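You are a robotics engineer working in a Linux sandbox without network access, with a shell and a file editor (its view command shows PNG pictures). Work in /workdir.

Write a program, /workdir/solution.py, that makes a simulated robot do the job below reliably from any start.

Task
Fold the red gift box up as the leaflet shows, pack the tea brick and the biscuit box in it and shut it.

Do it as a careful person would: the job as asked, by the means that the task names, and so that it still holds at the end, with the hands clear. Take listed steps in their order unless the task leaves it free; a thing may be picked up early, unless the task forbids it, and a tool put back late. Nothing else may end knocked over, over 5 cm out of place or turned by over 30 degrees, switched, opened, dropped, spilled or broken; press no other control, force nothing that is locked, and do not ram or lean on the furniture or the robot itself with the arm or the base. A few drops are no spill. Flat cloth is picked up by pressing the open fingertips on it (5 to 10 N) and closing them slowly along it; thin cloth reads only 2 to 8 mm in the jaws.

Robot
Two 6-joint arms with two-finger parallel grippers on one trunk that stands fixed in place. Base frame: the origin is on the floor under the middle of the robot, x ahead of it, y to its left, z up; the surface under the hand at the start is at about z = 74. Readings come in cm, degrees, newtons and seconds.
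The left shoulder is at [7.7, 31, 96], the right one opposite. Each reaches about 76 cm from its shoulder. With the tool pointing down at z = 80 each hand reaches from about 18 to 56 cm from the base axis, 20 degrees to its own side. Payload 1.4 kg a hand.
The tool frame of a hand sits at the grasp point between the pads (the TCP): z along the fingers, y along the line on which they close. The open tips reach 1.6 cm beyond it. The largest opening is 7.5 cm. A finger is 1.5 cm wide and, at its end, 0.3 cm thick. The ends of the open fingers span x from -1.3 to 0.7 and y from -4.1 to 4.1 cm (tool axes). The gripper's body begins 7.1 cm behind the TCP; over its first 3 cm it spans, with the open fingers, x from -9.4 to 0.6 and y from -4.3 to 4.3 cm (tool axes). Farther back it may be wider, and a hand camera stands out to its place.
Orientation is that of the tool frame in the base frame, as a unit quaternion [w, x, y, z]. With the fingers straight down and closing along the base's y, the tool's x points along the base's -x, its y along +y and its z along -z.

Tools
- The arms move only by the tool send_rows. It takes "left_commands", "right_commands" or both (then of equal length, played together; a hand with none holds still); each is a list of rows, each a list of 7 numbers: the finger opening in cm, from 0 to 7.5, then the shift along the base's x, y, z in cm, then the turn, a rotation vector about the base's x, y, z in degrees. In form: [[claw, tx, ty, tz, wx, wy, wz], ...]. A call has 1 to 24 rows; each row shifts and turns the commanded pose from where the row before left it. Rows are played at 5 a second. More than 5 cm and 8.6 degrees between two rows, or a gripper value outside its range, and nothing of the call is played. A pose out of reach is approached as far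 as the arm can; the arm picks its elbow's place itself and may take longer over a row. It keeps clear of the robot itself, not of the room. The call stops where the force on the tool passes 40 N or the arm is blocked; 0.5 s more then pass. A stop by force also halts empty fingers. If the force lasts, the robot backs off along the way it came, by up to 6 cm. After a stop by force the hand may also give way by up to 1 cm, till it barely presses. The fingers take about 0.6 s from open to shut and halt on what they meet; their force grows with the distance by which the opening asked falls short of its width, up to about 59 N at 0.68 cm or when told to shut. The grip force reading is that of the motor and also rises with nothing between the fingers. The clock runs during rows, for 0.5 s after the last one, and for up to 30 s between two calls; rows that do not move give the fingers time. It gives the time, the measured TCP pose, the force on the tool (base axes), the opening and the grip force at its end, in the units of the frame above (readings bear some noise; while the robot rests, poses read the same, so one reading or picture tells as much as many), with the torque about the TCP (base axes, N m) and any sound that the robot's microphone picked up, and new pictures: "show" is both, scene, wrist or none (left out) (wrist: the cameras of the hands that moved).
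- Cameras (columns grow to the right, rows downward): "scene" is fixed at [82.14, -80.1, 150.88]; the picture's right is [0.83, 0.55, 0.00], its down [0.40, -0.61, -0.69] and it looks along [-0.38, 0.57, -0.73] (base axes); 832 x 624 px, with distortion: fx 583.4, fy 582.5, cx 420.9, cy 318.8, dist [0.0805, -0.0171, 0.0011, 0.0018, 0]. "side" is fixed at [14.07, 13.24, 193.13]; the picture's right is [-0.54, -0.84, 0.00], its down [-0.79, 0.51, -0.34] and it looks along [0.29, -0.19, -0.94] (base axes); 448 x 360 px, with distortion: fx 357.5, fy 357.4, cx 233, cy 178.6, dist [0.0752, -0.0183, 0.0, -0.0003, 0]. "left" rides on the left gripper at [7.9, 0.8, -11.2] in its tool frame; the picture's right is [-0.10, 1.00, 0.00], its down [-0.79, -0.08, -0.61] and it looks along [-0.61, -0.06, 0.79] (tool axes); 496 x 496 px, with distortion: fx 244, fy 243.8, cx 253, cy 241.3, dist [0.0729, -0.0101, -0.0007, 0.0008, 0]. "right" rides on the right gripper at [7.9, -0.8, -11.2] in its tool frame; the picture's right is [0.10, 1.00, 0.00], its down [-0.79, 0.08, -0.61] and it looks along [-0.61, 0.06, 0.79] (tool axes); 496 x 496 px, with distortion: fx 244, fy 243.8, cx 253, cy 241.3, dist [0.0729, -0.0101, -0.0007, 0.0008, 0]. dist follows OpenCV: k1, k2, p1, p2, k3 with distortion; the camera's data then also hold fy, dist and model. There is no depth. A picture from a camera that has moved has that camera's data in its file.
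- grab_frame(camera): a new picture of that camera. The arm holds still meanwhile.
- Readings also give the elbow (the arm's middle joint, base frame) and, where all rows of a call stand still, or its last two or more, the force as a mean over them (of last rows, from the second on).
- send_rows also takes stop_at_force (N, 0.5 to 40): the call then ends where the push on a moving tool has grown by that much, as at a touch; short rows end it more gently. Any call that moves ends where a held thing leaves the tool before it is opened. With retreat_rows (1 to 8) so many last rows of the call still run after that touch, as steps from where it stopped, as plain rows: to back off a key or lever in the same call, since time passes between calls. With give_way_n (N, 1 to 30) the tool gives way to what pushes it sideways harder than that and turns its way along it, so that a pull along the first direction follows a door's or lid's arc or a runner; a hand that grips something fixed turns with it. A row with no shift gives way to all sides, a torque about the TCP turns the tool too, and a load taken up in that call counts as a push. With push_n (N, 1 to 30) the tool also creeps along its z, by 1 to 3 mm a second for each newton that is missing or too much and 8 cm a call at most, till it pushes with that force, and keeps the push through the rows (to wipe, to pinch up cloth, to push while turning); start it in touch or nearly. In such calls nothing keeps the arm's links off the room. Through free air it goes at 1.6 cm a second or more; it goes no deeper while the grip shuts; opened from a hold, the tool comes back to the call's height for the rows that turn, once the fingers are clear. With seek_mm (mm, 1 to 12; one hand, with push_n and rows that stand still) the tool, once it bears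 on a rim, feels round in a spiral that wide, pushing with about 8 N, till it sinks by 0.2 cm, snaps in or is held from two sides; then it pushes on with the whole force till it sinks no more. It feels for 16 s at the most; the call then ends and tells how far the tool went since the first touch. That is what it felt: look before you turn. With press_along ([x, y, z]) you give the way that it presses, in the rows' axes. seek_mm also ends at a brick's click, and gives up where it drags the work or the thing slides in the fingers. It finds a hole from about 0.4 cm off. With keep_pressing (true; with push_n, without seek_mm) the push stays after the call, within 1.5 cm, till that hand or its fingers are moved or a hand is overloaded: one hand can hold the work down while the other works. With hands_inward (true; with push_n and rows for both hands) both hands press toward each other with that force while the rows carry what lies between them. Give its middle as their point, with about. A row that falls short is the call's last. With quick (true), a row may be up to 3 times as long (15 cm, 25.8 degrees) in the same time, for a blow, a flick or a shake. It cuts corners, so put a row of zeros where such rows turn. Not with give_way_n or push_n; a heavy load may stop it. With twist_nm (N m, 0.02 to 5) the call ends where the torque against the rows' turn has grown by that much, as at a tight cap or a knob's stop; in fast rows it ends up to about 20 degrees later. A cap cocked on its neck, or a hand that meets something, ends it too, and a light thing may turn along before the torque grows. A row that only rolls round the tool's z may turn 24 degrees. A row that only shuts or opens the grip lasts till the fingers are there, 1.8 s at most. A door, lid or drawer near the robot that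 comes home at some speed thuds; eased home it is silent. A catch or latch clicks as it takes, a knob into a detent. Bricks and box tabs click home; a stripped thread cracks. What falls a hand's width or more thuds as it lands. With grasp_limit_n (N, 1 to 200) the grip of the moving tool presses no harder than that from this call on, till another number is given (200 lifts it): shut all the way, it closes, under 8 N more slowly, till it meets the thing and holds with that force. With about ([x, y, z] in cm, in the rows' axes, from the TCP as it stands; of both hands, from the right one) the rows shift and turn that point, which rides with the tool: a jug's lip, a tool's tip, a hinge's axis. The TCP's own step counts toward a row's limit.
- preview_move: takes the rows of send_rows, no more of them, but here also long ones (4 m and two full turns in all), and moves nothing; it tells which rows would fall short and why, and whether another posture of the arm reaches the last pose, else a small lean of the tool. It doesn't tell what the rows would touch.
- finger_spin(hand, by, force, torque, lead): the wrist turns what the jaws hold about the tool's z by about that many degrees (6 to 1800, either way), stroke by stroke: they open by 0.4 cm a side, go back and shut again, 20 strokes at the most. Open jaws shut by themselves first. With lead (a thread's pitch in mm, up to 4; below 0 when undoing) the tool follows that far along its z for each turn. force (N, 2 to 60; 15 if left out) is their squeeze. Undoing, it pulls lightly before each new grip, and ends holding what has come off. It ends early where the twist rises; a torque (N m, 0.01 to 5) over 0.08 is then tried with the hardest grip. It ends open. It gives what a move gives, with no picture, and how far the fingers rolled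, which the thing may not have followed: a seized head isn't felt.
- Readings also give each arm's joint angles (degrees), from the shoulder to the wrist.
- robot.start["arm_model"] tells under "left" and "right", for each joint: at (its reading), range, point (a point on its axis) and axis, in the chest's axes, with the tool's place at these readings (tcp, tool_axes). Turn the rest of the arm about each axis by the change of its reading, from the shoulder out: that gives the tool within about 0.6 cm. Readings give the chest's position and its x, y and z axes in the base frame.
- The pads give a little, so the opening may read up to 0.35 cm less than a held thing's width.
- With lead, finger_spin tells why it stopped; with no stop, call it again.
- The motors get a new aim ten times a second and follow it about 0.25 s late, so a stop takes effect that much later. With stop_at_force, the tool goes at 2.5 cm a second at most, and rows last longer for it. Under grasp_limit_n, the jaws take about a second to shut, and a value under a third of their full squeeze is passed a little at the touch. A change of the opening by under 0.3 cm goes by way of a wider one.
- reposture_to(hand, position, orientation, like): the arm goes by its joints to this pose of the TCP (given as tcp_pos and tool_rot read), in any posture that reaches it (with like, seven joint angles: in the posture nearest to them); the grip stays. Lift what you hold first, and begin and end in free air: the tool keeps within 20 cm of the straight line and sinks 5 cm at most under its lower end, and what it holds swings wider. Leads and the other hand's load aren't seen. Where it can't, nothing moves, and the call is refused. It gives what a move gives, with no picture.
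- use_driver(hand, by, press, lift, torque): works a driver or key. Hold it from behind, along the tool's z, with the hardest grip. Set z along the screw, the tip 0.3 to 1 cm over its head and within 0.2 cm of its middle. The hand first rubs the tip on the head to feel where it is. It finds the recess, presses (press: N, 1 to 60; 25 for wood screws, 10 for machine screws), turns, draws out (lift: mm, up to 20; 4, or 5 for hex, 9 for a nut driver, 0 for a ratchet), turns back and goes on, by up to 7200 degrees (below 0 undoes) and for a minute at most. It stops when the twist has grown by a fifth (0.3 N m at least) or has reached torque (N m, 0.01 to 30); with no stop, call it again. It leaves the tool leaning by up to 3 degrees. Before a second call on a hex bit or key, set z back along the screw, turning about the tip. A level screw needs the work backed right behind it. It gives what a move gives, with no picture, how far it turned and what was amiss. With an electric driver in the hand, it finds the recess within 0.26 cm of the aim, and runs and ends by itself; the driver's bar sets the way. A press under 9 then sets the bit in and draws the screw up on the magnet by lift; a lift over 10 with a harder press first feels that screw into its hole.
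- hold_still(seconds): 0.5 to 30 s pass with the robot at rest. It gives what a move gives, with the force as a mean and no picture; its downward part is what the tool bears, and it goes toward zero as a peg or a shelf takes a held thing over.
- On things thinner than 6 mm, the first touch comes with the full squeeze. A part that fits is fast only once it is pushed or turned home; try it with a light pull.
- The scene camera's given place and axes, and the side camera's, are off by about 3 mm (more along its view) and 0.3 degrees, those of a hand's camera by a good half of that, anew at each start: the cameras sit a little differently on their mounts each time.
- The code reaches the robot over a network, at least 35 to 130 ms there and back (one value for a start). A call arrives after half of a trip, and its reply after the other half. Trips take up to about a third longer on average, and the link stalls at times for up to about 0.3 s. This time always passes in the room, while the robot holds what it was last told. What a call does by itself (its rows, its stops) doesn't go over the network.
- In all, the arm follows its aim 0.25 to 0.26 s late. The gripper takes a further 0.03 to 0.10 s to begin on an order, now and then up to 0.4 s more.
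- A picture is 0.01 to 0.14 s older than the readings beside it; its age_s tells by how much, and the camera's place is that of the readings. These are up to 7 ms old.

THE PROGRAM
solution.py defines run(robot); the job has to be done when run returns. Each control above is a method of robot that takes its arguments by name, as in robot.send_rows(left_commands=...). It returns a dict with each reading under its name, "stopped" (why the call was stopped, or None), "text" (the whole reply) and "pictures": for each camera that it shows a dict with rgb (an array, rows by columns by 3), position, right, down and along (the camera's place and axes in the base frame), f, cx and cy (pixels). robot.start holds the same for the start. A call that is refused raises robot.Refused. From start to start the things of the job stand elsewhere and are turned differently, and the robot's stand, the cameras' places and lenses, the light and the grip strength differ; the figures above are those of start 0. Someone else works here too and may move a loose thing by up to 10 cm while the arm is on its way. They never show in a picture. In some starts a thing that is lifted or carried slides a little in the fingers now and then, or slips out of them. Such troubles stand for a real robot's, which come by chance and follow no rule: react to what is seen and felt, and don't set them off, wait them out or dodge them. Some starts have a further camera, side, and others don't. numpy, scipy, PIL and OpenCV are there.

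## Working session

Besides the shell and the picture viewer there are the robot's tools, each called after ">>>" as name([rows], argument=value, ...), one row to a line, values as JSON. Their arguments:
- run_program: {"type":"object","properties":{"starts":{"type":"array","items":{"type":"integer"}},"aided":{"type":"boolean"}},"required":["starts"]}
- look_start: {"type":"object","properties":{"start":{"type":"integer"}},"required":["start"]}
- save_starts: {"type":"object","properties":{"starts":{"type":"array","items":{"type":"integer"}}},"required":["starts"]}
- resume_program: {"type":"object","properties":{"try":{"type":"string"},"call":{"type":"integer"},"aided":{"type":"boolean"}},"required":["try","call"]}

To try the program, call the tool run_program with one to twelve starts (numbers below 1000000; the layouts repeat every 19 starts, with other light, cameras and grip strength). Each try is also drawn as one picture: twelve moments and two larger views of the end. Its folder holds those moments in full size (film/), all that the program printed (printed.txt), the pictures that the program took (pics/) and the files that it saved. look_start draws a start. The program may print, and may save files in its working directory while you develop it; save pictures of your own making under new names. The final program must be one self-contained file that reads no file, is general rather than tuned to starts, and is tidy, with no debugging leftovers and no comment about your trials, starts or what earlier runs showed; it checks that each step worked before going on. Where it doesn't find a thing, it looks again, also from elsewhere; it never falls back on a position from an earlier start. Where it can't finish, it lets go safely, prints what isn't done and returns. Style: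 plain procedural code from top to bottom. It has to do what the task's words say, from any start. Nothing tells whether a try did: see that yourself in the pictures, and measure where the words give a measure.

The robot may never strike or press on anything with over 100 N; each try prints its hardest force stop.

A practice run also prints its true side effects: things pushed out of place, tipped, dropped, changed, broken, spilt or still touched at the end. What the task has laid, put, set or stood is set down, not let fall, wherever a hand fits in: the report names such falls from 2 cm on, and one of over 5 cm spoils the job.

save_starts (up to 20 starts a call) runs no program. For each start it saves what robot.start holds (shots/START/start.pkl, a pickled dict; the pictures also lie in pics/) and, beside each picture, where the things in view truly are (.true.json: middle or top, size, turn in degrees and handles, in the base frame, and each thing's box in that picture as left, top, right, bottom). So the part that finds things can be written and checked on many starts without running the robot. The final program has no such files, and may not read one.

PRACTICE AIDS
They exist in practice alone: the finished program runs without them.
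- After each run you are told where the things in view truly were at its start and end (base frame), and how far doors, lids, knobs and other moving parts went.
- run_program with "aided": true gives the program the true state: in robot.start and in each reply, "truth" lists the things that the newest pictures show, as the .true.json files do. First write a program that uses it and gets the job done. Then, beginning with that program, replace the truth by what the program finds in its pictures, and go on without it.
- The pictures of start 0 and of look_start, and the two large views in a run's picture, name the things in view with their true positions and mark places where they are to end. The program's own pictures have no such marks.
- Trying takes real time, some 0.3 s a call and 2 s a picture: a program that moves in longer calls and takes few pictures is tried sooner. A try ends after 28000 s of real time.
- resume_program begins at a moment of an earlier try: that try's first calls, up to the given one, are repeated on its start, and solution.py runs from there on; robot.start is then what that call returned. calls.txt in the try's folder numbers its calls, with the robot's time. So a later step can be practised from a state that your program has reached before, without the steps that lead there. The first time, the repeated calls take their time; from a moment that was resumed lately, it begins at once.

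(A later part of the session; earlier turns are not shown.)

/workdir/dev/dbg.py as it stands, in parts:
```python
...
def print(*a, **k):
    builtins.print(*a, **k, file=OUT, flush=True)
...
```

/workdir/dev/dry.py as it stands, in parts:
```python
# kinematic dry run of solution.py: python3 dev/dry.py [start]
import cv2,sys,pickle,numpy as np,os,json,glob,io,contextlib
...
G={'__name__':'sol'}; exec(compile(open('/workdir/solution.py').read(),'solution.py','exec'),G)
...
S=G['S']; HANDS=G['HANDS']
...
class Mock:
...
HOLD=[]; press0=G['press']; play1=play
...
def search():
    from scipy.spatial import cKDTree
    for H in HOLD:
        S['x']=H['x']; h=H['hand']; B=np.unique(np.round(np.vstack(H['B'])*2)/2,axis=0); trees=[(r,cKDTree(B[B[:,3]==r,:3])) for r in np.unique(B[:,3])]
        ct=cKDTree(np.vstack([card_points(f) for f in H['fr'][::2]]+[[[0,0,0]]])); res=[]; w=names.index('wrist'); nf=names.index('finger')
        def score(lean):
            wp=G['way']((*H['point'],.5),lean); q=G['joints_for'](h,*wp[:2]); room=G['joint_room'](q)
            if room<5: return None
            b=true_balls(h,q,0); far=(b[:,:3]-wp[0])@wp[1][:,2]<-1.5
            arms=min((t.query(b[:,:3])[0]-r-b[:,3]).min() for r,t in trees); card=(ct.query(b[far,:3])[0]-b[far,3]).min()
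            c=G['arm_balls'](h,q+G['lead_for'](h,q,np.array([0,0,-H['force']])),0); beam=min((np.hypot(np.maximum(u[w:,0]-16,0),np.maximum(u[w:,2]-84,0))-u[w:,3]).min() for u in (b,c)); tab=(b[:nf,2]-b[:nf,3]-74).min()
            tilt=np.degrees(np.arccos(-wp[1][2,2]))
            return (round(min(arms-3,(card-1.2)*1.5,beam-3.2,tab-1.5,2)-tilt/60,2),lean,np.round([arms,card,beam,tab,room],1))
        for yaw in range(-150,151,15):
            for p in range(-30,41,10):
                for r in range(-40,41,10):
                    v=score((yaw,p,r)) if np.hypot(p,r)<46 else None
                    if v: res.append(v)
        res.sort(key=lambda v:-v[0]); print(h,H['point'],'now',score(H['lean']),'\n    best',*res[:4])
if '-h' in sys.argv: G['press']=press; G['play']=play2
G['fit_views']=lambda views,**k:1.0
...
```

```bash
cd /workdir; for s in 39 41 45 46 47; do echo "--- $s"; sed -n '/== loosen_front/,$p' runs/061_start$s/log.txt | cut -c1-210 | head -16; done; head -8 runs/061_start39/log.txt | cut -c1-200
```

```text
--- 39
== loosen_front left #111 t=204
   pinch back ear 24.0 LBe=91 Lt=3 Li=12 Rt=3 
   tipped LBe=84 F=39 RFe=1 B=17 Lt=3 Li=12 Ro=4 Rt=3 39
   doubt front 26.0 0.0 -79.1 -132.9 Ri=13 Li=12 Rt=3 Lt=3 RFe=1 RBe=93 LBe=90 F=17 2
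#125 look 0.84 [38.6 10.6  0.4] ([38.6, 10.3], 0.0, 2) F 22/17 LBe 93/90 Lt 3/3 Li 12/12 RBe 94/93 Rt 3/3 Ri 14/13
== crease_front_wall left #125 t=236
 #132 l [-8.2  5.2  2.5] [-0.2 -0.  -0.3] [0. 0. 0.] F [-3.  1.  2.] g7.48 F=17 RBe=93 B=2 Rt=3 RFe=1 Lt=3 Ri=13 LBe=90 Li=12
 #133 l [-7.7  5.3  4. ] [-0.4  0.  -0.1] [-1.  1.  5.] F [-0. -0. -3.] g7.48 F=26 RBe=93 B=2 Rt=3 RFe=1 Ri=13 Lt=3 LBe=90
 #134 l [-6.7  5.3  5.1] [-0.8  0.1 -0.3] [2. 0. 3.] F [-6.  1. -2.] g7.48 F=32 RBe=93 B=2 Rt=3 RFe=1 Ri=13 Lt=3 LBe=90
 #135 l [-5.5  5.2  5.8] [ 2.2 -0.6  1.2] [ 7. -1. -1.] F [ 1. -0.  0.] g7.48 RBe=93 B=2 F=16 Rt=3 RFe=1 Ri=13 Lt=3 LBe=90
 #136 l [-4.   5.1  6.1] [ 2.3 -0.2  1.3] [2. 1. 2.] F [-4. -1.  0.] g7.48 RBe=93 B=2 Rt=3 F=16 RFe=1 LBe=90 Lt=3 Ri=13 Li=12
 #137 l [-2.6  5.   6. ] [0.3 0.2 0. ] [-1.  2.  2.] F [-3.  0.  1.] g7.48 RBe=93 B=2 F=16 Rt=3 RFe=1 Lt=3 LBe=90 Ri=13 Li=12
 #138 l [-1.2  4.9  5.7] [-0.4  0.3 -0.2] [-1.  1.  1.] F [-3. -1.  1.] g7.48 RBe=93 B=2 F=16 Rt=3 LBe=90 RFe=1 Lt=3 Ri=13 Li=12
 #139 l [0.  4.8 5.2] [-0.8  0.3 -0.5] [-1.  0. -0.] F [-3. -0.  0.] g7.48 RBe=93 B=2 F=16 Rt=3 LBe=90 Lt=3 RFe=1 Ri=13 Li=12
 #140 l [1.1 4.8 4.4] [-0.5  0.3 -0.8] [ 0.  0. -2.] F [-2. -0.  0.] g7.48 RBe=93 B=2 LBe=90 Rt=3 F=16 Lt=3 RFe=1 Ri=13 Li=12
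 #141 l [2.  4.8 3.4] [-1.3  0.6 -1.2] [-0.  1. -3.] F [-3.  0.  2.] g7.48 RBe=93 B=2 LBe=90 Lt=3 F=16 Rt=3 RFe=1 Li=12 Ri=13
--- 41
== loosen_front left #95 t=188
   pinch back ear 21.0 LBe=91 Lt=3 Li=12 Rt=4 
   tipped LBe=83 F=39 RFe=1 Lt=3 B=17 Li=12 Ro=4 Rt=4 40
   doubt front 26.0 0.0 -57.3 -91.2 Ri=12 Li=12 Rt=4 Lt=3 RFe=1 RBe=92 LBe=88 F=17 1
#109 look 0.91 [39.5 11.3 -1.6] ([39.7, 11.8], -2.0, 1) F 21/17 LBe 94/88 Lt 3/3 Li 13/12 RBe 95/92 Rt 3/4 Ri 12/12
== crease_front_wall left #109 t=220
 #116 l [-8.2  5.2  2.4] [-0.2  0.  -0.3] [0. 0. 0.] F [-2.  1.  2.] g7.47 F=17 RBe=92 B=2 Rt=4 RFe=1 Lt=3 Ri=12 LBe=88
 #117 l [-7.7  5.3  3.9] [-0.1  0.   0.1] [-1.  1.  5.] F [ 1. -0. -3.] g7.48 F=31 RBe=92 B=2 Rt=4 RFe=1 Ri=12 Lt=3 LBe=88
 #118 l [-6.8  5.3  5.1] [-0.9 -0.1 -0.3] [ 3. -0.  2.] F [-6. -1. -2.] g7.48 F=32 RBe=92 B=2 Rt=4 RFe=1 Ri=12 Lt=3 LBe=88
 #119 l [-5.5  5.2  5.8] [ 3.3 -0.6  2.1] [ 7. -1. -1.] F [-3.  1.  1.] g7.46 RBe=92 B=2 Rt=4 F=16 RFe=1 Ri=12 LBe=88 Lt=3
 #120 l [-4.1  5.1  6.1] [1.8 0.1 0.6] [ 4. -0. -2.] F [-1. -0.  1.] g7.46 RBe=92 B=2 F=16 Rt=4 RFe=1 Lt=3 LBe=88 Ri=12 Li=12
 #121 l [-2.7  5.   6. ] [ 0.2  0.2 -0.1] [ 1.  0. -1.] F [-3.  0.  0.] g7.46 RBe=92 B=2 F=16 Rt=4 RFe=1 Lt=3 LBe=88 Ri=12 Li=12
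 #122 l [-1.3  4.9  5.7] [-0.4  0.2 -0.4] [-0.  0. -1.] F [-4.  0.  0.] g7.46 RBe=92 B=2 F=16 Rt=4 LBe=88 RFe=1 Lt=3 Ri=12 Li=12
 #123 l [0.  4.8 5.2] [-0.7  0.1 -0.5] [-1.  0. -0.] F [-2.  0.  0.] g7.46 RBe=92 B=2 F=16 Rt=4 LBe=88 Lt=3 RFe=1 Ri=12 Li=12
 #124 l [1.1 4.8 4.4] [-0.5  0.2 -0.7] [-0.  1. -1.] F [-2.  0.  1.] g7.46 RBe=92 B=2 LBe=88 Rt=4 F=16 Lt=3 RFe=1 Ri=12 Li=12
 #125 l [2.  4.8 3.4] [-1.2  0.5 -1.2] [-0.  1. -3.] F [-1. -0.  0.] g7.46 RBe=92 B=2 LBe=88 Lt=3 Rt=4 F=16 RFe=1 Li=12 Ri=12
--- 45
== loosen_front left #108 t=205
   pinch back ear 21.0 LBe=91 Lt=3 Li=13 Rt=3 
   tipped LBe=84 F=38 RFe=1 Lt=3 B=19 Li=13 Ro=5 Rt=3 38
   doubt front 26.0 0.0 -62.5 -100.3 Ri=11 Li=13 Rt=3 Lt=3 RFe=1 RBe=93 LBe=90 F=16 4
#122 look 0.77 [38.5 10.4 -1.4] ([38.9, 9.9], -1.0, 4) F 25/16 LBe 94/90 Lt 3/3 Li 13/13 RBe 95/93 Rt 3/3 Ri 11/11
== crease_front_wall left #122 t=237
 #129 l [-8.2  5.2  2.8] [-0.4  0.  -0.2] [0. 0. 0.] F [-2.  0.  1.] g7.51 F=16 RBe=93 B=4 Rt=3 RFe=1 Ri=11 Lt=3 LBe=90
 #130 l [-7.6  5.3  4.2] [ 0.3 -0.4  0.6] [1. 0. 2.] F [-1. -0. -1.] g7.51 RBe=93 F=16 B=4 Rt=3 RFe=1 Ri=11 Lt=3 LBe=90
 #131 l [-6.6  5.3  5.2] [ 2.1 -0.5  1.6] [ 5. -1. -2.] F [ 0. -2. -3.] g7.51 RBe=93 B=4 F=16 Rt=3 RFe=1 Ri=11 Lt=3 LBe=90
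 #132 l [-5.3  5.2  5.9] [ 1.2 -0.2  0.5] [ 5. -2. -5.] F [-3.  1.  0.] g7.51 RBe=93 B=4 F=16 Rt=3 RFe=1 Lt=3 Ri=11 LBe=90 Li=13
 #133 l [-3.9  5.1  6.1] [ 0.4  0.2 -0.1] [ 2. -0. -3.] F [-4.  1.  0.] g7.51 RBe=93 B=4 F=16 Rt=3 RFe=1 Lt=3 LBe=90 Ri=11 Li=13
 #134 l [-2.5  5.   6. ] [ 0.1  0.2 -0.3] [ 1.  0. -2.] F [-1. -1.  0.] g7.51 RBe=93 B=4 F=16 Rt=3 RFe=1 LBe=90 Lt=3 Ri=11 Li=13
 #135 l [-1.2  4.9  5.7] [-0.5  0.3 -0.4] [-0.  0. -1.] F [-2.  1.  0.] g7.51 RBe=93 B=4 F=16 Rt=3 LBe=90 Lt=3 RFe=1 Ri=11 Li=13
 #136 l [0.1 4.8 5.2] [-0.7  0.2 -0.6] [-0.  0. -1.] F [-3.  1.  0.] g7.51 RBe=93 B=4 LBe=90 F=16 Rt=3 Lt=3 RFe=1 Ri=11 Li=13
 #137 l [1.2 4.8 4.4] [-0.4  0.4 -0.6] [ 0.  0. -2.] F [-2.  1.  1.] g7.51 RBe=93 B=4 LBe=90 Rt=3 Lt=3 F=16 RFe=1 Ri=11 Li=13
 #138 l [2.  4.8 3.4] [-1.2  0.7 -1.2] [ 0.  0. -4.] F [-2. -0.  1.] g7.51 RBe=93 B=4 LBe=90 Lt=3 Rt=3 F=16 RFe=1 Li=13 Ri=11
--- 46
== loosen_front left #101 t=194
   pinch back ear 23.0 LBe=90 Lt=4 Li=12 Rt=3 
   tipped LBe=83 F=39 RFe=1 Lt=4 B=17 Li=12 Ro=4 Rt=3 39
   doubt front 26.0 0.0 -60.8 -112.8 Ri=12 Li=12 Rt=3 Lt=4 RFe=1 LBe=89 RBe=93 F=17 2
#115 look 0.87 [38.9 11.5 -1.6] ([39.5, 11.2], -2.0, 2) F 23/17 LBe 93/89 Lt 3/4 Li 13/12 RBe 96/93 Rt 3/3 Ri 10/12
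== crease_front_wall left #115 t=225
 #122 l [-8.2  5.2  2.6] [-0.2  0.1 -0.3] [0. 0. 0.] F [-2. -0.  1.] g7.48 F=17 RBe=93 B=2 Rt=3 RFe=1 Lt=4 Ri=12 LBe=89 Li=12
 #123 l [-7.6  5.3  4. ] [-0.4  0.1  0. ] [-0.  0.  3.] F [-3. -2. -4.] g7.48 F=26 RBe=93 B=2 Rt=3 RFe=1 Ri=12 Lt=4 LBe=89
 #124 l [-6.7  5.3  5.2] [ 2.3 -0.6  1.9] [ 4. -1. -1.] F [-1. -0. -1.] g7.48 RBe=93 B=2 F=16 Rt=3 RFe=1 Ri=12 Lt=4 LBe=89
 #125 l [-5.4  5.2  5.8] [ 2.  -0.1  0.8] [ 7. -3. -7.] F [-1. -0. -0.] g7.48 RBe=93 B=2 F=16 Rt=3 RFe=1 Lt=4 Ri=12 LBe=89 Li=12
 #126 l [-4.   5.1  6.1] [ 0.6  0.2 -0. ] [ 3. -1. -4.] F [-2. -0. -0.] g7.48 RBe=93 B=2 F=16 Rt=3 RFe=1 Lt=4 LBe=89 Ri=12 Li=12
 #127 l [-2.6  5.   6. ] [ 0.1  0.2 -0.2] [ 1. -1. -3.] F [-2. -0.  1.] g7.48 RBe=93 B=2 F=16 Rt=3 RFe=1 Lt=4 LBe=89 Ri=12 Li=12
 #128 l [-1.2  4.9  5.7] [-0.4  0.2 -0.4] [ 0. -1. -2.] F [-3. -0.  0.] g7.48 RBe=93 B=2 F=16 Rt=3 LBe=89 Lt=4 RFe=1 Ri=12 Li=12
 #129 l [0.1 4.8 5.2] [-0.7  0.2 -0.6] [-0. -1. -2.] F [-4.  0.  0.] g7.48 RBe=93 B=2 LBe=89 F=16 Rt=3 Lt=4 RFe=1 Ri=12 Li=12
 #130 l [1.2 4.8 4.4] [-0.5  0.2 -0.7] [ 0. -0. -3.] F [-2. -1.  1.] g7.48 RBe=93 B=2 LBe=89 Rt=3 Lt=4 F=16 RFe=1 Ri=12 Li=12
 #131 l [2.  4.8 3.4] [-1.1  0.5 -1.1] [ 0. -0. -4.] F [-1. -1.  1.] g7.48 RBe=93 LBe=89 B=2 Lt=4 Rt=3 F=16 RFe=1 Li=12 Ri=12
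--- 47
== loosen_front left #94 t=178
   eased grip_ear 1013 left [10. 69. 29. 92. 90. 14.] 1.9
   pinch back ear 21.0 LBe=91 Lt=3 Li=12 Rt=3 
   tipped LBe=85 F=38 RFe=1 B=18 Lt=3 Li=12 Ro=4 Rt=3 39
   doubt front 26.0 0.0 -48.8 -92.5 Ri=13 Li=12 Rt=3 Lt=3 RFe=1 RBe=92 LBe=89 F=17 3
#108 look 0.87 [38.8 11.1 -0.1] ([38.9, 11.8], 0.0, 3) F 23/17 LBe 95/89 Lt 3/3 Li 13/12 RBe 95/92 Rt 3/3 Ri 12/13
== crease_front_wall left #108 t=209
 #115 l [-8.2  5.2  2.6] [-0.2 -0.  -0.3] [0. 0. 0.] F [-2. -0.  0.] g7.49 F=17 RBe=92 B=3 Rt=3 RFe=1 Ri=13 Lt=3 LBe=89
 #116 l [-7.6  5.3  4.1] [-0.5 -0.  -0.1] [-1.  1.  5.] F [-4. -0. -1.] g7.49 F=21 RBe=92 B=3 Rt=3 RFe=1 Ri=13 Lt=3 LBe=89
 #117 l [-6.6  5.3  5.2] [ 2.7 -0.7  2.2] [3. 0. 2.] F [-2.  0. -2.] g7.49 RBe=92 B=3 F=16 Rt=3 RFe=1 Ri=13 Lt=3 LBe=89
 #118 l [-5.4  5.2  5.9] [ 1.7 -0.1  0.5] [ 7. -2. -7.] F [-3. -1.  1.] g7.49 RBe=92 B=3 F=16 Rt=3 RFe=1 Lt=3 Ri=13 LBe=89 Li=12
 #119 l [-4.   5.1  6.1] [0.6 0.  0. ] [ 2. -0. -3.] F [-3. -0. -1.] g7.49 RBe=92 B=3 F=16 Rt=3 RFe=1 Lt=3 LBe=89 Ri=13 Li=12
 #120 l [-2.6  5.   6. ] [ 0.   0.2 -0.2] [ 0.  0. -1.] F [-2.  1. -0.] g7.49 RBe=92 B=3 F=16 Rt=3 RFe=1 Lt=3 LBe=89 Ri=13 Li=12
 #121 l [-1.2  4.9  5.7] [-0.5  0.2 -0.4] [-0.  0. -1.] F [-3.  0.  0.] g7.49 RBe=92 B=3 F=16 Rt=3 LBe=89 Lt=3 RFe=1 Ri=13 Li=12
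 #122 l [0.1 4.8 5.2] [-0.7  0.2 -0.6] [-1.  0. -1.] F [-3. -0.  0.] g7.49 RBe=92 B=3 LBe=89 F=16 Rt=3 Lt=3 RFe=1 Ri=13 Li=12
 #123 l [1.2 4.8 4.4] [-0.4  0.3 -0.5] [-0.  0. -1.] F [-1. -1.  0.] g7.49 RBe=92 B=3 LBe=89 Rt=3 F=16 Lt=3 RFe=1 Ri=13 Li=12
   round blank 84.3 42.5 8.0 28.0  
#1 look 0.98 [42.6  9.4 26.9] ([42.6, 9.1], 27.0, 0) 
 #1 l [ 6.6 21.9 23.8] [-0.3 -0.1 -0. ] [0. 0. 0.] F [ 3. -0.  1.] g0.00 
 #2 l [ 6.6 21.9 23.8] [-0.3 -0.2 -0. ] [0. 0. 0.] F [ 0.  1. -1.] g0.00 
#3 look 0.98 [42.6  9.4 26.9] ([42.6, 9.1], 27.0, 0) 
   shares 95.7 99.6  
#4 look 0.96 [42.6  9.4 26.9] ([42.6, 9.1], 27.0, 0) 
   shares 92.9 99.5  
```

```bash
cd /workdir && for r in 060_start22 060_start23 060_start27 060_start32 060_start36 061_start38 061_start40 061_start42 061_start43 061_start44; do echo "--- $r"; grep -A7 -m1 'tipped' runs/$r/log.txt | cut -c1-150 | head -8; done; diff <(sed -n '/^def loosen_front/,/^def raised_from/p' dev/steps_060.py) <(sed -n '/^def loosen_front/,/^def raised_from/p' dev/steps.py)
```

```text
--- 060_start22
   tipped LBe=87 F=48 RFe=2 B=9 Ro=3 48
#114 look 0.90 [38.6 10.2 -1.2] ([38.7, 10.6], -1.0, 0) F 23/22 LBe 93/89 RBe 95/92
== front #114 t=228
 #121 l [-8.2  5.2  2.6] [-0.2 -0.1 -0.1] [0. 0. 0.] F [-2. -0.  2.] g7.50 F=22 RBe=92 RFe=1 LBe=89
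 #122 l [-7.6  5.3  4. ] [ 0.  -0.2  0.3] [1. 0. 1.] F [-2. -1. -2.] g7.51 F=33 RBe=92 RFe=1 LBe=89
 #123 l [-6.7  5.3  5.2] [-0.2 -0.1  0. ] [ 5. -1. -3.] F [-4. -1. -2.] g7.51 F=42 RBe=92 RFe=1 LBe=89
 #124 l [-5.4  5.2  5.8] [-0.7 -0.1 -0.5] [ 8. -2. -5.] F [-7. -2. -1.] g7.51 F=49 RBe=92 RFe=1 LBe=89
 #125 l [-4.   5.1  6.1] [-1.2 -0.1 -0.5] [ 8. -1. -4.] F [-10.   0.   3.] g7.51 F=58 RBe=92 RFe=1 LBe=89
--- 060_start23
   tipped LBe=88 F=47 B=10 Lt=3 Ro=3 Li=13 Rt=4 47
   eased step_back 898 left [12. 66. 33. 92. 91. 12.] 1.9
#116 look 0.86 [39.1 10.7 -0.8] ([38.8, 10.6], -1.0, 0) F 21/21 LBe 94/89 Lt 16/3 Li 1/12 RBe 94/92 Rt 15/4 Ri 0/11
== front #116 t=228
 #123 l [-8.2  5.1  2.5] [-0.  -0.2 -0.2] [0. 0. 0.] F [-1.  0.  1.] g7.50 F=21 RBe=92 Rt=4 Lt=3 Ri=11 LBe=89
 #124 l [-7.7  5.3  3.9] [ 0.  -0.2  0.2] [-1.  1.  6.] F [-0. -0. -2.] g7.51 F=33 RBe=92 Rt=4 Ri=11 Lt=3 LBe=89
 #125 l [-6.7  5.3  5.1] [-0.  -0.2  0.2] [2. 1. 3.] F [-3. -1. -5.] g7.51 F=44 RBe=92 Rt=4 Lt=3 Ri=11 LBe=89
 #126 l [-5.5  5.2  5.8] [-0.7 -0.1 -0.4] [5. 0. 0.] F [-8.  0.  1.] g7.51 F=49 RBe=92 Rt=4 Lt=3 Ri=11 LBe=89
--- 060_start27
   tipped LBe=88 F=46 B=10 Lt=4 Ro=4 Li=12 Rt=3 47
#115 look 0.86 [38.8 10.8  0.3] ([38.8, 10.9], 0.0, 0) F 21/20 LBe 94/90 Lt 15/4 Li 1/12 RBe 94/93 Rt 13/3 Ri 0/11
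== front #115 t=216
 #122 l [-8.2  5.2  2.4] [-0.   0.1 -0.2] [0. 0. 0.] F [-2.  0.  1.] g7.46 F=20 RBe=93 Rt=3 Lt=4 Ri=11 LBe=90 Li=12
 #123 l [-7.7  5.3  3.9] [ 0.  -0.   0.2] [-1.  1.  5.] F [-3.  1. -3.] g7.47 F=32 RBe=93 Rt=3 Ri=11 Lt=4 LBe=90
 #124 l [-6.8  5.3  5.1] [-0.2 -0.1 -0. ] [ 3. -0.  1.] F [-2. -0. -4.] g7.50 F=41 RBe=93 Rt=3 Ri=11 Lt=4 LBe=90 Li=12
 #125 l [-5.5  5.2  5.8] [-0.8 -0.  -0.5] [ 5. -1.  0.] F [-9.  0.  1.] g7.48 F=48 RBe=93 Rt=3 Lt=4 Ri=11 LBe=90 Li=12
 #126 l [-4.1  5.1  6.1] [-1.2  0.  -0.4] [ 6. -0.  0.] F [-11.   1.   4.] g7.49 F=58 RBe=93 Rt=3 Lt=4 Ri=11 LBe=90 Li=12
--- 060_start32
   tipped LBe=88 F=48 RFe=2 B=9 Lt=4 Ro=3 Li=12 Rt=4 48
#114 look 0.91 [38.5 11.1 -0.8] ([38.7, 11.6], -1.0, 0) F 22/21 LBe 94/90 Lt 16/4 Li 1/12 RBe 95/93 Rt 14/4 Ri 1/10
== front #114 t=218
 #121 l [-8.2  5.2  2.5] [-0.1  0.1 -0.2] [0. 0. 0.] F [-3.  1.  1.] g7.49 F=21 RBe=93 Rt=4 RFe=1 Lt=4 Ri=10 LBe=90 Li=12
 #122 l [-7.7  5.3  3.9] [0.  0.  0.2] [-2.  1.  5.] F [-1.  0. -3.] g7.49 F=33 RBe=93 Rt=4 RFe=1 Lt=4 Ri=10 LBe=90 Li=12
 #123 l [-6.7  5.3  5.1] [-0.3  0.  -0.2] [ 2. -0.  3.] F [-1. -0. -5.] g7.49 F=42 RBe=93 Rt=4 RFe=1 Lt=4 Ri=10 LBe=90 Li=12
 #124 l [-5.5  5.2  5.8] [-0.6  0.1 -0.3] [3. 0. 4.] F [-7.  3.  0.] g7.49 F=53 RBe=93 Rt=4 RFe=1 Lt=4 Ri=10 LBe=90 Li=12
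 #125 l [-4.1  5.1  6.1] [ 0. -0.  0.] [4. 0. 2.] F [-6.  1.  0.] g7.49 F=72 RBe=93 RFe=1 Rt=4 Lt=4 Ri=10 LBe=90 Li=12
--- 060_start36
   tipped LBe=89 F=47 B=10 Lt=3 Ro=3 Li=12 Rt=3 47
#136 look 0.89 [38.4 10.2 -1.5] ([38.8, 10.6], -1.0, 0) F 21/20 LBe 95/90 Lt 14/3 Li 1/12 RBe 98/95 Rt 13/3 Ri 1/11
== front #136 t=255
 #143 l [-8.2  5.2  2.4] [ 0.1 -0.2 -0.2] [0. 0. 0.] F [-1. -1. -0.] g7.50 F=20 RBe=95 Rt=3 Lt=3 Ri=11 LBe=90
 #144 l [-7.7  5.3  3.9] [-0.1 -0.2  0.2] [-3.  2.  8.] F [-1.  0. -5.] g7.50 F=30 RBe=95 Rt=3 Ri=11 Lt=3 LBe=90
 #145 l [-6.8  5.3  5.1] [-0.1 -0.2  0.2] [0. 2. 6.] F [-3. -1. -4.] g7.50 F=42 RBe=95 Rt=3 Ri=11 Lt=3 LBe=90
 #146 l [-5.5  5.2  5.8] [-0.8 -0.1 -0.5] [4. 1. 2.] F [-8.  1.  1.] g7.50 F=48 RBe=95 Rt=3 Lt=3 Ri=11 LBe=90
 #147 l [-4.1  5.1  6.1] [-1.5 -0.1 -0.6] [5. 1. 1.] F [-9.  1.  3.] g7.50 F=55 RBe=95 Rt=3 Lt=3 Ri=11 LBe=90 Li=12
--- 061_start38
   tipped LBe=84 F=38 RFe=1 B=17 Lt=3 Li=12 Ro=5 Rt=3 39
   eased step_back 947 left [11. 67. 32. 92. 89. 12.] 2.1
   doubt front 26.0 0.0 -74.3 -124.7 Ri=13 Li=12 Rt=3 Lt=3 RFe=1 RBe=92 LBe=89 F=17 2
#127 look 0.85 [38.8 11.2 -1.1] ([38.8, 11.0], -1.0, 2) F 22/17 LBe 94/89 Lt 3/3 Li 13/12 RBe 94/92 Rt 3/3 Ri 12/13
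== crease_front_wall left #127 t=263
 #134 l [-8.2  5.2  2.5] [-0.4  0.1 -0.2] [0. 0. 0.] F [-3. -0.  2.] g7.44 F=16 RBe=92 B=2 Rt=3 RFe=1 Lt=3 Ri=13 LBe=89
 #135 l [-7.7  5.3  4. ] [-0.3 -0.1 -0.2] [ 2. -0.  0.] F [-2. -1. -5.] g7.45 F=30 RBe=92 B=2 Rt=3 RFe=1 Lt=3 Ri=13 LBe=89
 #136 l [-6.7  5.3  5.1] [-0.5 -0.1 -0.2] [3. 0. 2.] F [-2. -3. -5.] g7.47 F=40 RBe=92 B=2 Rt=3 RFe=1 Lt=3 Ri=13 LBe=89 Li=12
--- 061_start40
   tipped LBe=84 F=39 RFe=1 Lt=4 B=18 Li=12 Ro=4 Rt=3 39
   eased step_back 947 left [11. 64. 38. 90. 89. 10.] 1.5
   doubt front 26.0 0.0 -74.7 -120.3 Ri=42 Li=12 Rt=3 Lt=4 RFe=1 RBe=90 LBe=89 F=17 3
#144 look 0.83 [39.1 11.1  0.3] ([38.7, 11.1], 0.0, 3) F 24/17 LBe 95/89 Lt 3/4 Li 14/12 RBe 93/90 Rt 3/3 Ri 40/42
== crease_front_wall left #144 t=264
 #151 l [-8.2  5.1  2.7] [-0.3 -0.  -0.1] [0. 0. 0.] F [-3. -0. -0.] g7.51 F=17 RBe=90 B=3 Rt=3 RFe=1 Ri=42 Lt=4 LBe=89
 #152 l [-7.6  5.3  4.1] [-0.6 -0.1  0.1] [ 2. -0. -0.] F [-3. -1. -1.] g7.51 F=25 RBe=90 B=3 Rt=3 RFe=1 Ri=42 Lt=4 LBe=89
 #153 l [-6.6  5.3  5.2] [-1.2  0.1 -0.7] [ 8. -2. -7.] F [-5. -0. -1.] g7.51 F=27 RBe=90 B=3 Rt=3 RFe=1 Ri=42 Lt=4 LBe=89
--- 061_start42
   tipped LBe=84 F=37 RFe=2 B=19 Lt=2 Li=8 Ro=5 RBe=92 37
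   eased step_back 947 left [13. 67. 33. 92. 91. 12.] 1.9
   doubt front 26.0 0.0 -68.9 -113.0 Ri=12 Li=8 Rt=4 Lt=2 RFe=1 RBe=92 LBe=88 F=16 3
#152 look 0.81 [38.8 10.4 -0.5] ([38.8, 10.4], -1.0, 3) F 23/16 LBe 95/88 Lt 3/2 Li 7/8 RBe 94/92 Rt 3/4 Ri 12/12
== crease_front_wall left #152 t=280
 #159 l [-8.2  5.1  2.6] [-0.2  0.2 -0.3] [0. 0. 0.] F [-3.  0.  0.] g7.52 F=16 RBe=92 B=3 Rt=4 RFe=1 Lt=2 Ri=12 LBe=88
 #160 l [-7.6  5.3  4.1] [-0.2  0.1 -0.1] [-1.  1.  5.] F [-2. -2. -5.] g7.52 F=29 RBe=92 B=3 Rt=4 RFe=1 Lt=2 Ri=12 LBe=88
 #161 l [-6.6  5.3  5.2] [-0.6  0.1 -0.2] [1. 0. 4.] F [-4. -0. -3.] g7.52 F=39 RBe=92 B=3 Rt=4 RFe=1 Lt=2 Ri=12 LBe=88
--- 061_start43
   tipped LBe=85 F=38 RFe=1 B=19 Lt=2 Li=13 Ro=4 Rt=3 38
   doubt front 26.0 0.0 -64.1 -107.9 Ri=11 Li=13 Rt=3 Lt=2 RFe=1 RBe=93 LBe=88 F=16 3
#134 look 0.81 [38.2 11.  -2.8] ([37.9, 11.7], -3.0, 3) F 24/16 LBe 95/88 Lt 3/2 Li 13/13 RBe 96/93 Rt 3/3 Ri 10/11
== crease_front_wall left #134 t=268
 #141 l [-8.2  5.2  2.7] [-0.4 -0.1 -0.6] [0. 0. 0.] F [-3. -0.  1.] g7.50 F=15 RBe=93 B=3 Rt=3 RFe=1 Ri=11 Lt=2 LBe=88
 #142 l [-7.6  5.3  4.1] [-0.2 -0.1  0.1] [-4.  3. 11.] F [-3. -1. -3.] g7.50 F=32 RBe=93 B=3 Rt=3 RFe=1 Ri=11 Lt=2 LBe=88
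 #143 l [-6.6  5.3  5.2] [-0.4 -0.1 -0.1] [-0.  2.  8.] F [-5. -1. -4.] g7.50 F=42 RBe=93 B=3 Rt=3 RFe=1 Ri=11 Lt=2 LBe=88
 #144 l [-5.4  5.2  5.9] [-0.4 -0.1 -0.2] [3. 2. 5.] F [-9.  1.  2.] g7.50 F=55 RBe=93 B=3 Rt=3 RFe=1 Ri=11 Lt=2 LBe=88
--- 061_start44
   tipped LBe=84 F=38 RFe=1 B=18 Lt=4 Li=11 Ro=5 Rt=3 38
   doubt front 26.0 0.0 -39.9 -82.9 Ri=43 Li=11 Rt=3 Lt=4 RFe=1 RBe=92 LBe=90 F=17 3
#127 look 0.78 [38.2 10.8 -0.4] ([37.7, 10.5], 0.0, 3) F 23/17 LBe 95/90 Lt 3/4 Li 13/11 RBe 95/92 Rt 4/3 Ri 29/43
== crease_front_wall left #127 t=246
 #134 l [-8.2  5.2  2.6] [-0.3  0.1 -0.3] [0. 0. 0.] F [-3. -0.  1.] g7.49 F=16 RBe=92 B=3 Rt=3 RFe=1 Ri=43 Lt=4 LBe=90 Li=11
 #135 l [-7.6  5.3  4. ] [-0.3 -0.1  0.2] [0. 1. 3.] F [-3. -1. -3.] g7.49 F=31 RBe=92 B=3 Rt=3 RFe=1 Ri=43 Lt=4 LBe=90
 #136 l [-6.7  5.3  5.2] [-0.5 -0.1 -0.1] [ 5. -1. -1.] F [-3. -0. -4.] g7.49 F=40 RBe=92 B=3 Rt=3 RFe=1 Ri=43 Lt=4 LBe=90 Li=11
 #137 l [-5.4  5.2  5.9] [-0.8  0.1 -0.5] [ 7. -1. -3.] F [-8.  1. -0.] g7.49 F=48 RBe=92 B=3 Rt=3 RFe=1 Ri=43 Lt=4 Li=11 LBe=90
4c4,5
<     press(holder, (-8.3, -1 * s), (-35 * s, -10, 22 * s), 15)
---
>     lean = (-40 * s, -18, 14 * s)
>     press(holder, (-8.3, -1 * s), lean, 15)
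14c15
<     move(8, **{holder: [raised(holder, 0), way((-9, -3 * s, 7), (-35 * s, -10, 22 * s))]})
---
>     move(8, **{holder: [raised(holder, 0), way((-9, -3 * s, 7), lean)]})
17d17
<     step_back()
20c20
< def crease_front_wall(hand, depth):
---
> def crease_front_wall(hand, depth=152):
39c39
<     step_back()
---
>     guess(5, left_front_ear=-13, right_front_ear=-13)
```

```bash
cd /workdir && python3 - <<'E'
s=open('dev/dry.py').read()
s=s.replace("""    for H in HOLD:
        S['x']=H['x']; h=H['hand'];""","""    for H in HOLD:
        S['x']=H['x']
        if os.environ.get('PT') and abs(H['point'][0]-float(os.environ['PT']))>.7: continue
        if H['point'][0]<-8:
            c=G['to_base']((-5.9,0,.15)); Rz=G['rot_z'](G['place']()[2]); f0=H['fr'][0]; H['fr']=[]
            for a in (30,48):
                R=Rz@G['rot_y'](-a)@Rz.T
                H['fr']+=[{n:(R@r,c+R@(t-c)) for n,(r,t) in f0.items() if 'front' not in n}]*2
        h=H['hand'];""")
s=s.replace("""print(h,H['point'],'now',score(H['lean']),'\\n    best',*res[:4])""","""print(h,H['point'],'now',score(H['lean']),*[score(eval(l)) for l in os.environ.get('LEANS','').split()],'\\n    best',*res[:8],sep='\\n')""")
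open('dev/dry.py','w').write(s)
E
PT=-8.3 LEANS="(-35,-10,22) (-50,-10,22)" python3 dev/dry.py 11 -h | tail -16
```

```text
right
(-8.3, -1.0)
now
(np.float64(-4.01), (-40.0, -18, 14.0), array([ 6.4, -1.2,  5. ,  4.2, 26.6]))
(np.float64(-3.02), (-35, -10, 22), array([ 6.4, -0.5,  1.8,  4.7, 29.4]))
(np.float64(-1.92), (-50, -10, 22), array([ 5.3,  0.8,  1.7,  4.7, 12.7]))

    best
(np.float64(1.15), (75, 40, 10), array([ 5.2,  2.4,  6.1,  3.4, 63. ]))
(np.float64(1.05), (90, 40, 0), array([ 4.7,  2.5,  4.9,  3.6, 62.3]))
(np.float64(0.39), (75, 40, 0), array([ 4.8,  3. ,  4.3,  3.6, 57.9]))
(np.float64(0.04), (105, 40, -10), array([ 5.2,  2.1,  3.9,  3.4, 59.3]))
(np.float64(-0.1), (90, 40, 10), array([ 4.8,  1.6,  7.1,  3.4, 54.4]))
(np.float64(-0.38), (60, 40, 20), array([ 6.5,  1.4,  5.5,  3. , 61. ]))
(np.float64(-0.76), (60, 40, 10), array([ 5.4,  3. ,  3.1,  3.4, 57.6]))
(np.float64(-0.79), (90, 40, -10), array([ 5.3,  3.1,  3.1,  3.4, 55.7]))
```

```bash
cd /workdir && for s in 40 44; do echo "--- $s"; sed -n '/== pry sides/,/== crease_back_ear/p' runs/061_start$s/log.txt | cut -c1-170 | grep -v shares | head -60; done
```

```text
--- 40
== pry sides #42 t=88
   ends 8.3 15.0 15.0 14.0  
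#43 look 0.93 [29.  -1.9 -8.4] ([28.6, -1.9], -8.0, 0) 
#50 look 0.95 [39.3 10.6  1.4] ([38.9, 10.6], 2.0, 0) 
   ends 8.3 15.0 2.0 1.0 LBe=1 
#51 look 0.94 [39.3 10.6  1.5] ([38.9, 10.6], 2.0, 0) 
#57 look 0.96 [38.2 11.7 -0.8] ([37.8, 11.7], -1.0, 0) 
   pry 8.4 10.0 Li=1 Ri=2 Lt=2 Rt=2 Lo=3 Ro=3 LBe=1 
   pry 16.3 17.8 Li=5 Ri=6 Lt=6 Rt=6 Lo=3 Ro=3 LBe=1 
   pry 24.7 26.9 Li=11 Ri=12 Lt=11 Rt=13 Lo=1 LBe=1 
   pry 33.4 36.0 Li=17 Ri=19 Lt=16 Rt=16 LBe=1 
   pry 40.4 44.6 Li=24 Ri=29 Lt=16 Rt=16 LBe=1 
   pry 36.8 42.3 Li=5 Ri=8 LBe=1 
#70 look 0.96 [38.7 12.1 -1.3] ([38.3, 12.1], -1.0, 0) Lt 3/1 Li 3/5 Rt 3/1 Ri 5/8
== pry sides #70 t=135
   ends 8.3 15.0 2.0 1.0 Li=5 Ri=8 LBe=1 
#71 look 0.93 [38.7 12.  -1.3] ([38.3, 12.1], -1.0, 0) Lt 3/1 Li 3/5 Rt 3/1 Ri 6/8
#77 look 0.96 [38.3 10.8  0.2] ([37.9, 10.9], 0.0, 0) Lt 3/1 Li 3/5 Rt 3/1 Ri 5/8
   pry 10.3 14.1 Li=10 Ri=14 Lt=4 Rt=5 
   pry 18.1 21.9 Li=15 Ri=19 Lt=8 Rt=8 
   pry 27.1 28.0 Ri=23 Li=20 Lt=12 Rt=11 
   pry 33.5 35.6 Li=24 Ri=28 Lt=15 Rt=14 
   pry 41.5 44.7 Ri=45 Li=32 Rt=15 Lt=16 
   pry 39.2 43.8 Ri=84 Li=29 Rt=16 Ro=4 Lt=14 
#90 look 0.86 [38.6  8.6  0.9] ([38.2, 8.6], 1.0, 0) Lt 3/4 Li 15/13 Rt 3/3 Ri 12/42
== pry ears #90 t=164
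   ends 8.3 15.0 2.0 1.0 Ri=42 Li=13 Rt=3 Lt=4 
#91 look 0.86 [38.6  8.5  0.8] ([38.2, 8.6], 1.0, 0) Lt 3/4 Li 15/13 Rt 3/3 Ri 12/42
#97 look 0.91 [38.1 11.7 -0.3] ([37.7, 11.8], 0.0, 0) Lt 3/4 Li 15/12 Rt 3/3 Ri 13/42
   pry 6.1 6.0 LBe=7 RBe=5 Rt=3 Lt=4 Ri=42 Li=12 
   pry 19.7 17.1 LBe=20 RBe=16 Rt=3 Lt=4 Ri=42 Li=12 
   pry 27.8 30.3 LBe=29 RBe=30 Rt=3 Lt=4 Ri=42 Li=12 
   pry 34.2 37.7 LBe=35 RBe=38 Rt=3 Lt=4 Ri=42 Li=12 
#108 look 0.91 [38.2 11.5  0.5] ([37.8, 11.5], 1.0, 0) LBe 15/14 Lt 3/4 Li 14/12 RBe 15/15 Rt 3/3 Ri 13/42
== crease_back_ear left #108 t=190
--- 44
== pry sides #34 t=77
   ends 8.3 15.0 11.0 10.0  
#35 look 0.90 [40.8 -1.3 33.9] ([40.3, -1.6], 34.0, 0) 
#41 look 0.94 [38.9 11.2 -0.7] ([38.4, 10.9], -1.0, 0) 
   pry 6.6 10.1 Ri=2 Rt=2 Lo=3 Ro=3 
   pry 15.5 18.2 Li=4 Ri=6 Lt=5 Rt=6 Lo=3 Ro=2 
   pry 24.7 26.0 Li=11 Ri=12 Lt=11 Rt=12 
   pry 32.5 35.2 Li=16 Ri=18 Lt=16 Rt=16 
   pry 32.6 49.2 Ri=3 
#53 look 0.98 [39.4 10.  -0. ] ([38.9, 9.7], 0.0, 0) Lt 3/-0 Rt 3/0 Ri -0/3
== pry sides #53 t=111
   ends 8.3 15.0 2.0 1.0 Ri=3 
#54 look 0.93 [39.4 10.  -0. ] ([38.9, 9.7], 0.0, 0) Lt 3/-0 Rt 3/0 Ri 0/3
#60 look 0.94 [38.3 11.4 -0.6] ([37.8, 11.1], -1.0, 0) Lt 3/0 Rt 3/0 Ri 0/3
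   pry 6.8 9.2 Li=4 Ri=7 Lt=4 Rt=4 
   pry 15.7 19.3 Li=9 Ri=12 Lt=8 Rt=9 
   pry 24.3 27.2 Li=13 Ri=17 Lt=12 Rt=13 
   pry 31.9 35.8 Li=17 Ri=22 Lt=16 Rt=16 
   pry 40.8 44.5 Li=25 Ri=31 Lt=17 Rt=17 
   pry 44.7 43.5 Ri=74 Li=27 Rt=16 Ro=3 Lt=15 Lo=2 
#73 look 0.83 [38.6  9.  -0.4] ([38.0, 8.6], 0.0, 0) Lt 3/4 Li 13/11 Rt 3/3 Ri 26/43
== pry ears #73 t=141
   ends 8.3 15.0 2.0 1.0 Ri=43 Li=11 Rt=3 Lt=4 
#74 look 0.82 [38.5  8.9 -0.5] ([38.0, 8.6], 0.0, 0) Lt 3/4 Li 13/11 Rt 3/3 Ri 27/43
#80 look 0.87 [38.2 11.4 -0.6] ([37.8, 11.1], -1.0, 0) Lt 3/4 Li 13/11 Rt 3/3 Ri 27/43
   pry 4.4 5.5 LBe=5 RBe=5 Rt=3 Lt=4 Ri=43 Li=11 
   pry 16.6 21.1 LBe=17 RBe=20 Lt=4 Rt=3 Ri=43 Li=11 
   pry 25.5 24.4 LBe=26 RBe=24 Rt=3 Lt=4 Ri=43 Li=11 
   pry 32.6 42.0 LBe=33 RBe=42 Lt=4 Rt=3 Ri=43 Li=11 
#91 look 0.89 [38.2 11.  -0.2] ([37.7, 10.7], 0.0, 0) LBe 13/13 Lt 3/4 Li 13/11 RBe 17/17 Rt 3/3 Ri 27/43
== crease_back_ear left #91 t=168
```

```bash
cd /workdir && sed -n '/== crease_back_wall/,$p' runs/061_start44/log.txt | cut -c1-220 | head -40; for s in 38 39 41 42 43 45 46 47; do echo "--- $s"; sed -n '/== pry sides/,/== pry ears/p' runs/061_start$s/log.txt | cut -c1-100 | grep -v 'shares\|ends' | grep -B2 -A0 'Ri [0-9]' | tail -9; done
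```

```text
== crease_back_wall left #174 t=377
   pinch back ear 20.0 LBe=91 RFe=91 F=91 B=2 RBe=92 Rt=4 LFe=91 Lt=4 Ri=43 
 #182 l [8.3 9.2 3.9] [-0.2  0.2  0. ] [-2. -0.  0.] F [ 6. -0.  0.] g0.20 LBe=90 RFe=91 F=91 RBe=92 B=20 Rt=4 LFe=91 Lt=4 Ri=43
 #183 l [6.9 9.2 4.5] [-0.2  0.2 -0. ] [-2. -0. -2.] F [5. 1. 2.] g0.20 LBe=90 RFe=91 F=91 RBe=92 LFe=91 B=39 Rt=4 Lt=4 Li=11
 #184 l [5.5 9.2 4.6] [-0.3  0.2 -0.1] [-1. -0. -4.] F [-1.  2.  8.] g0.20 LBe=90 RFe=91 RBe=92 LFe=91 F=91 Lt=4 B=58 Rt=4 Li=11
   free LBe=90 RFe=91 F=91 RBe=92 B=26 LFe=91 Rt=4 Lt=4 Ri=43 
   eased grip_ear 1014 left [11. 74. 33. 93. 86. 12.] 2.3
   eased grip_ear 1015 left [11. 74. 33. 93. 86. 12.] 2.3
   pinch back ear 19.0 LBe=90 RFe=91 F=91 RBe=92 B=26 Rt=4 LFe=91 Lt=4 
 #190 l [6.7 9.4 4.5] [ 0.5 -0.1  0.8] [-2. -0. -2.] F [ 3. -1.  6.] g0.19 LBe=89 RFe=91 F=91 RBe=92 LFe=91 B=44 Rt=4 Lt=4
 #191 l [5.3 9.2 4.5] [-0.2  0.2  0.3] [-2. -0. -5.] F [ 2. -1.  8.] g0.19 LBe=90 RFe=91 RBe=92 F=91 LFe=91 B=60 Lt=4 Rt=4 Li=11
 #192 l [4.1 9.2 4.2] [-0.3  0.2  0.3] [-0. -0. -8.] F [-2.  1. 12.] g0.19 LBe=90 RFe=91 RBe=92 LFe=91 F=91 Lt=4 B=76 Rt=4 Li=11
 #193 l [3.  9.2 3.5] [-0.   0.3  0.1] [  4.  -1. -12.] F [-8.  0. 19.] g0.21 LBe=91 RFe=91 LFe=91 RBe=92 F=91 Lt=4 B=92 Rt=4 Li=11
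   free LBe=90 RFe=91 F=91 RBe=92 LFe=91 B=46 Rt=4 Lt=4 
   doubt back 46.0 0.0 -88.7 -194.5 -281.8 -382.0 Ri=43 Li=11 Rt=4 RFe=91 Lt=4 LFe=91 RBe=92 LBe=90 
#198 look 0.86 [37.4 10.8 -1.2] ([36.8, 10.6], -1.0, 0) F 84/? B 46/? LFe 88/91 LBe 94/90 Lt 3/4 Li 13/11 RFe 88/91 RBe 94/92 Rt 4/4 Ri 30/43
== bend_side right #198 t=428
 #207 r [-1.3 -7.9  8.9] [-1.3 -0.2 -1.6] [-0.  4. -5.] F [-1. -2.  1.] g0.00 LFe=91 RFe=91 F=91 LBe=90 RBe=92 B=46 Rt=5 Ri=50 Lt=4 Li=11
 #208 r [-1.2 -6.4  9. ] [-0.7 -0.6 -1.3] [-0.  1. -3.] F [-2. -2.  0.] g0.00 LFe=91 RFe=91 F=91 LBe=90 RBe=92 B=46 Lt=4 Rt=5 Ri=50 Li=11
   doubt right outer 50.0 0.0 31.7 104.5 203.8 231.7 Ri=50 Li=11 Rt=5 Lt=4 LFe=91 RFe=91 RBe=92 LBe=90 
#212 look 0.91 [37.4 10.8 -1.2] ([36.8, 10.6], -1.0, 0) F 84/? B 46/? LFe 88/91 LBe 94/90 Lt 3/4 Li 13/11 RFe 88/91 RBe 93/92 Rt 28/5 Ri 29/50
== bend_side right #212 t=457
 #221 r [-1.3 -7.9  8.9] [-1.1  0.  -1.5] [ 0.  4. -5.] F [-0. -2. -0.] g0.00 LFe=91 RFe=91 F=91 LBe=90 RBe=92 B=46 Rt=5 Ri=50 Lt=4 Li=11
 #222 r [-1.2 -6.4  9. ] [-0.7 -0.6 -1.4] [ 0.  1. -3.] F [-2. -4.  1.] g0.00 LFe=91 RFe=91 F=91 LBe=90 RBe=92 B=46 Lt=4 Rt=5 Ri=50 Li=11
   doubt right outer 50.0 0.0 31.4 102.7 201.8 228.7 Ri=50 Li=11 Rt=5 Lt=4 LFe=91 RFe=91 RBe=92 LBe=90 
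#226 look 0.90 [37.4 10.7 -1.2] ([36.8, 10.6], -1.0, 0) F 84/? B 46/? LFe 88/91 LBe 94/90 Lt 3/4 Li 13/11 RFe 88/91 RBe 93/92 Rt 23/5 Ri 22/50
== bend_side right #226 t=486
 #235 r [-1.3 -7.9  8.9] [-1.3 -0.1 -1.6] [-0.  4. -5.] F [-1. -2. -0.] g0.00 LFe=91 RFe=91 F=91 LBe=90 RBe=92 B=46 Rt=5 Ri=50 Lt=4 Li=11
 #236 r [-1.2 -6.4  9. ] [-0.8 -0.6 -1.4] [ 0.  1. -3.] F [-3. -4.  1.] g0.00 LFe=91 RFe=91 F=91 LBe=90 RBe=92 B=46 Lt=4 Rt=5 Ri=50 Li=11
   doubt right outer 50.0 0.0 33.0 106.1 204.6 230.1 Ri=50 Li=11 Rt=5 Lt=4 LFe=91 RFe=91 RBe=92 LBe=90 
#240 look 0.89 [37.4 10.7 -1.2] ([36.8, 10.6], -1.0, 0) F 84/? B 46/? LFe 87/91 LBe 93/90 Lt 3/4 Li 13/11 RFe 88/91 RBe 93/92 Rt 22/5 Ri 21/50
TROUBLE the right outer does not stay folded
--- 38
   pry 41.9 42.4 Li=26 Ri=26 Lt=16 Rt=16 
   pry 48.3 49.4 Li=33 Ri=34 Lt=16 Rt=16 
#80 look 0.92 [38.3 11.1 -0.3] ([38.3, 10.8], 0.0, 0) Lt 3/3 Li 12/12 Rt 3/3 Ri 12/13
--- 39
   pry 40.4 44.5 Li=24 Ri=28 Lt=16 Rt=16 LBe=1 
   pry 48.4 51.3 Li=33 Ri=36 Lt=16 Rt=16 LBe=1 
#70 look 0.95 [39.2 10.8  0.5] ([39.3, 10.5], 0.0, 0) Lt 3/3 Li 12/12 Rt 3/3 Ri 13/13
--- 41
   pry 39.0 42.7 Li=23 Ri=26 Lt=16 Rt=17 LBe=1 
   pry 48.5 47.8 Li=33 Ri=32 Lt=16 Rt=17 LBe=1 
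#62 look 0.98 [38.7 11.4 -1. ] ([38.9, 11.9], -1.0, 0) Lt 3/3 Li 13/12 Rt 3/4 Ri 12/12
--- 42
   pry 29.3 38.2 Ri=3 Rt=2 
#78 look 0.95 [39.  12.9 -0.3] ([39.0, 12.8], 0.0, 0) Lt 3/0 Rt 3/2 Ri 2/3
== pry sides #78 t=149
#79 look 0.90 [39.  12.9 -0.3] ([39.0, 12.8], 0.0, 0) Lt 3/0 Rt 3/2 Ri 2/3
#85 look 0.94 [38.4 10.9  0.4] ([38.4, 10.9], 0.0, 0) Lt 3/0 Rt 3/2 Ri 2/3
--
   pry 42.9 43.4 Ri=28 Li=26 Rt=17 Lt=17 
   pry 42.9 44.8 Ri=12 Rt=4 Lt=2 Li=8 
#98 look 0.92 [39.1 14.4 -1.7] ([39.2, 14.3], -2.0, 0) Lt 3/2 Li 7/8 Rt 3/4 Ri 12/12
--- 43
   pry 40.1 43.9 Li=25 Ri=28 Lt=15 Rt=16 LBe=1 
   pry 49.5 46.0 Ri=31 Li=36 Rt=16 Lt=15 LBe=1 
#80 look 0.98 [38.9 11.3 -1.1] ([38.6, 11.8], -1.0, 0) Lt 3/2 Li 13/13 Rt 3/3 Ri 11/11
--- 45
   pry 38.7 44.8 Li=23 Ri=28 Lt=16 Rt=16 LBe=1 
   pry 49.4 46.0 Ri=30 Li=34 Rt=16 Lt=16 LBe=1 
#68 look 0.95 [39.  10.3  1.3] ([39.3, 9.8], 1.0, 0) Lt 3/3 Li 13/13 Rt 3/3 Ri 11/11
--- 46
   pry 42.1 42.5 Ri=24 Li=26 Rt=17 Lt=17 
   pry 47.2 49.3 Li=31 Ri=33 Lt=17 Rt=17 
#54 look 0.92 [39.1 11.3  0.1] ([39.6, 11.0], 0.0, 0) Lt 3/4 Li 13/12 Rt 3/3 Ri 10/12
--- 47
   pry 41.6 48.8 Li=25 Ri=33 Lt=16 Rt=16 
   pry 48.3 48.2 Li=33 Ri=33 Lt=16 Rt=16 
#61 look 0.98 [38.5 11.4  0.6] ([38.6, 12.0], 1.0, 0) Lt 3/3 Li 12/12 Rt 3/3 Ri 12/13
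```

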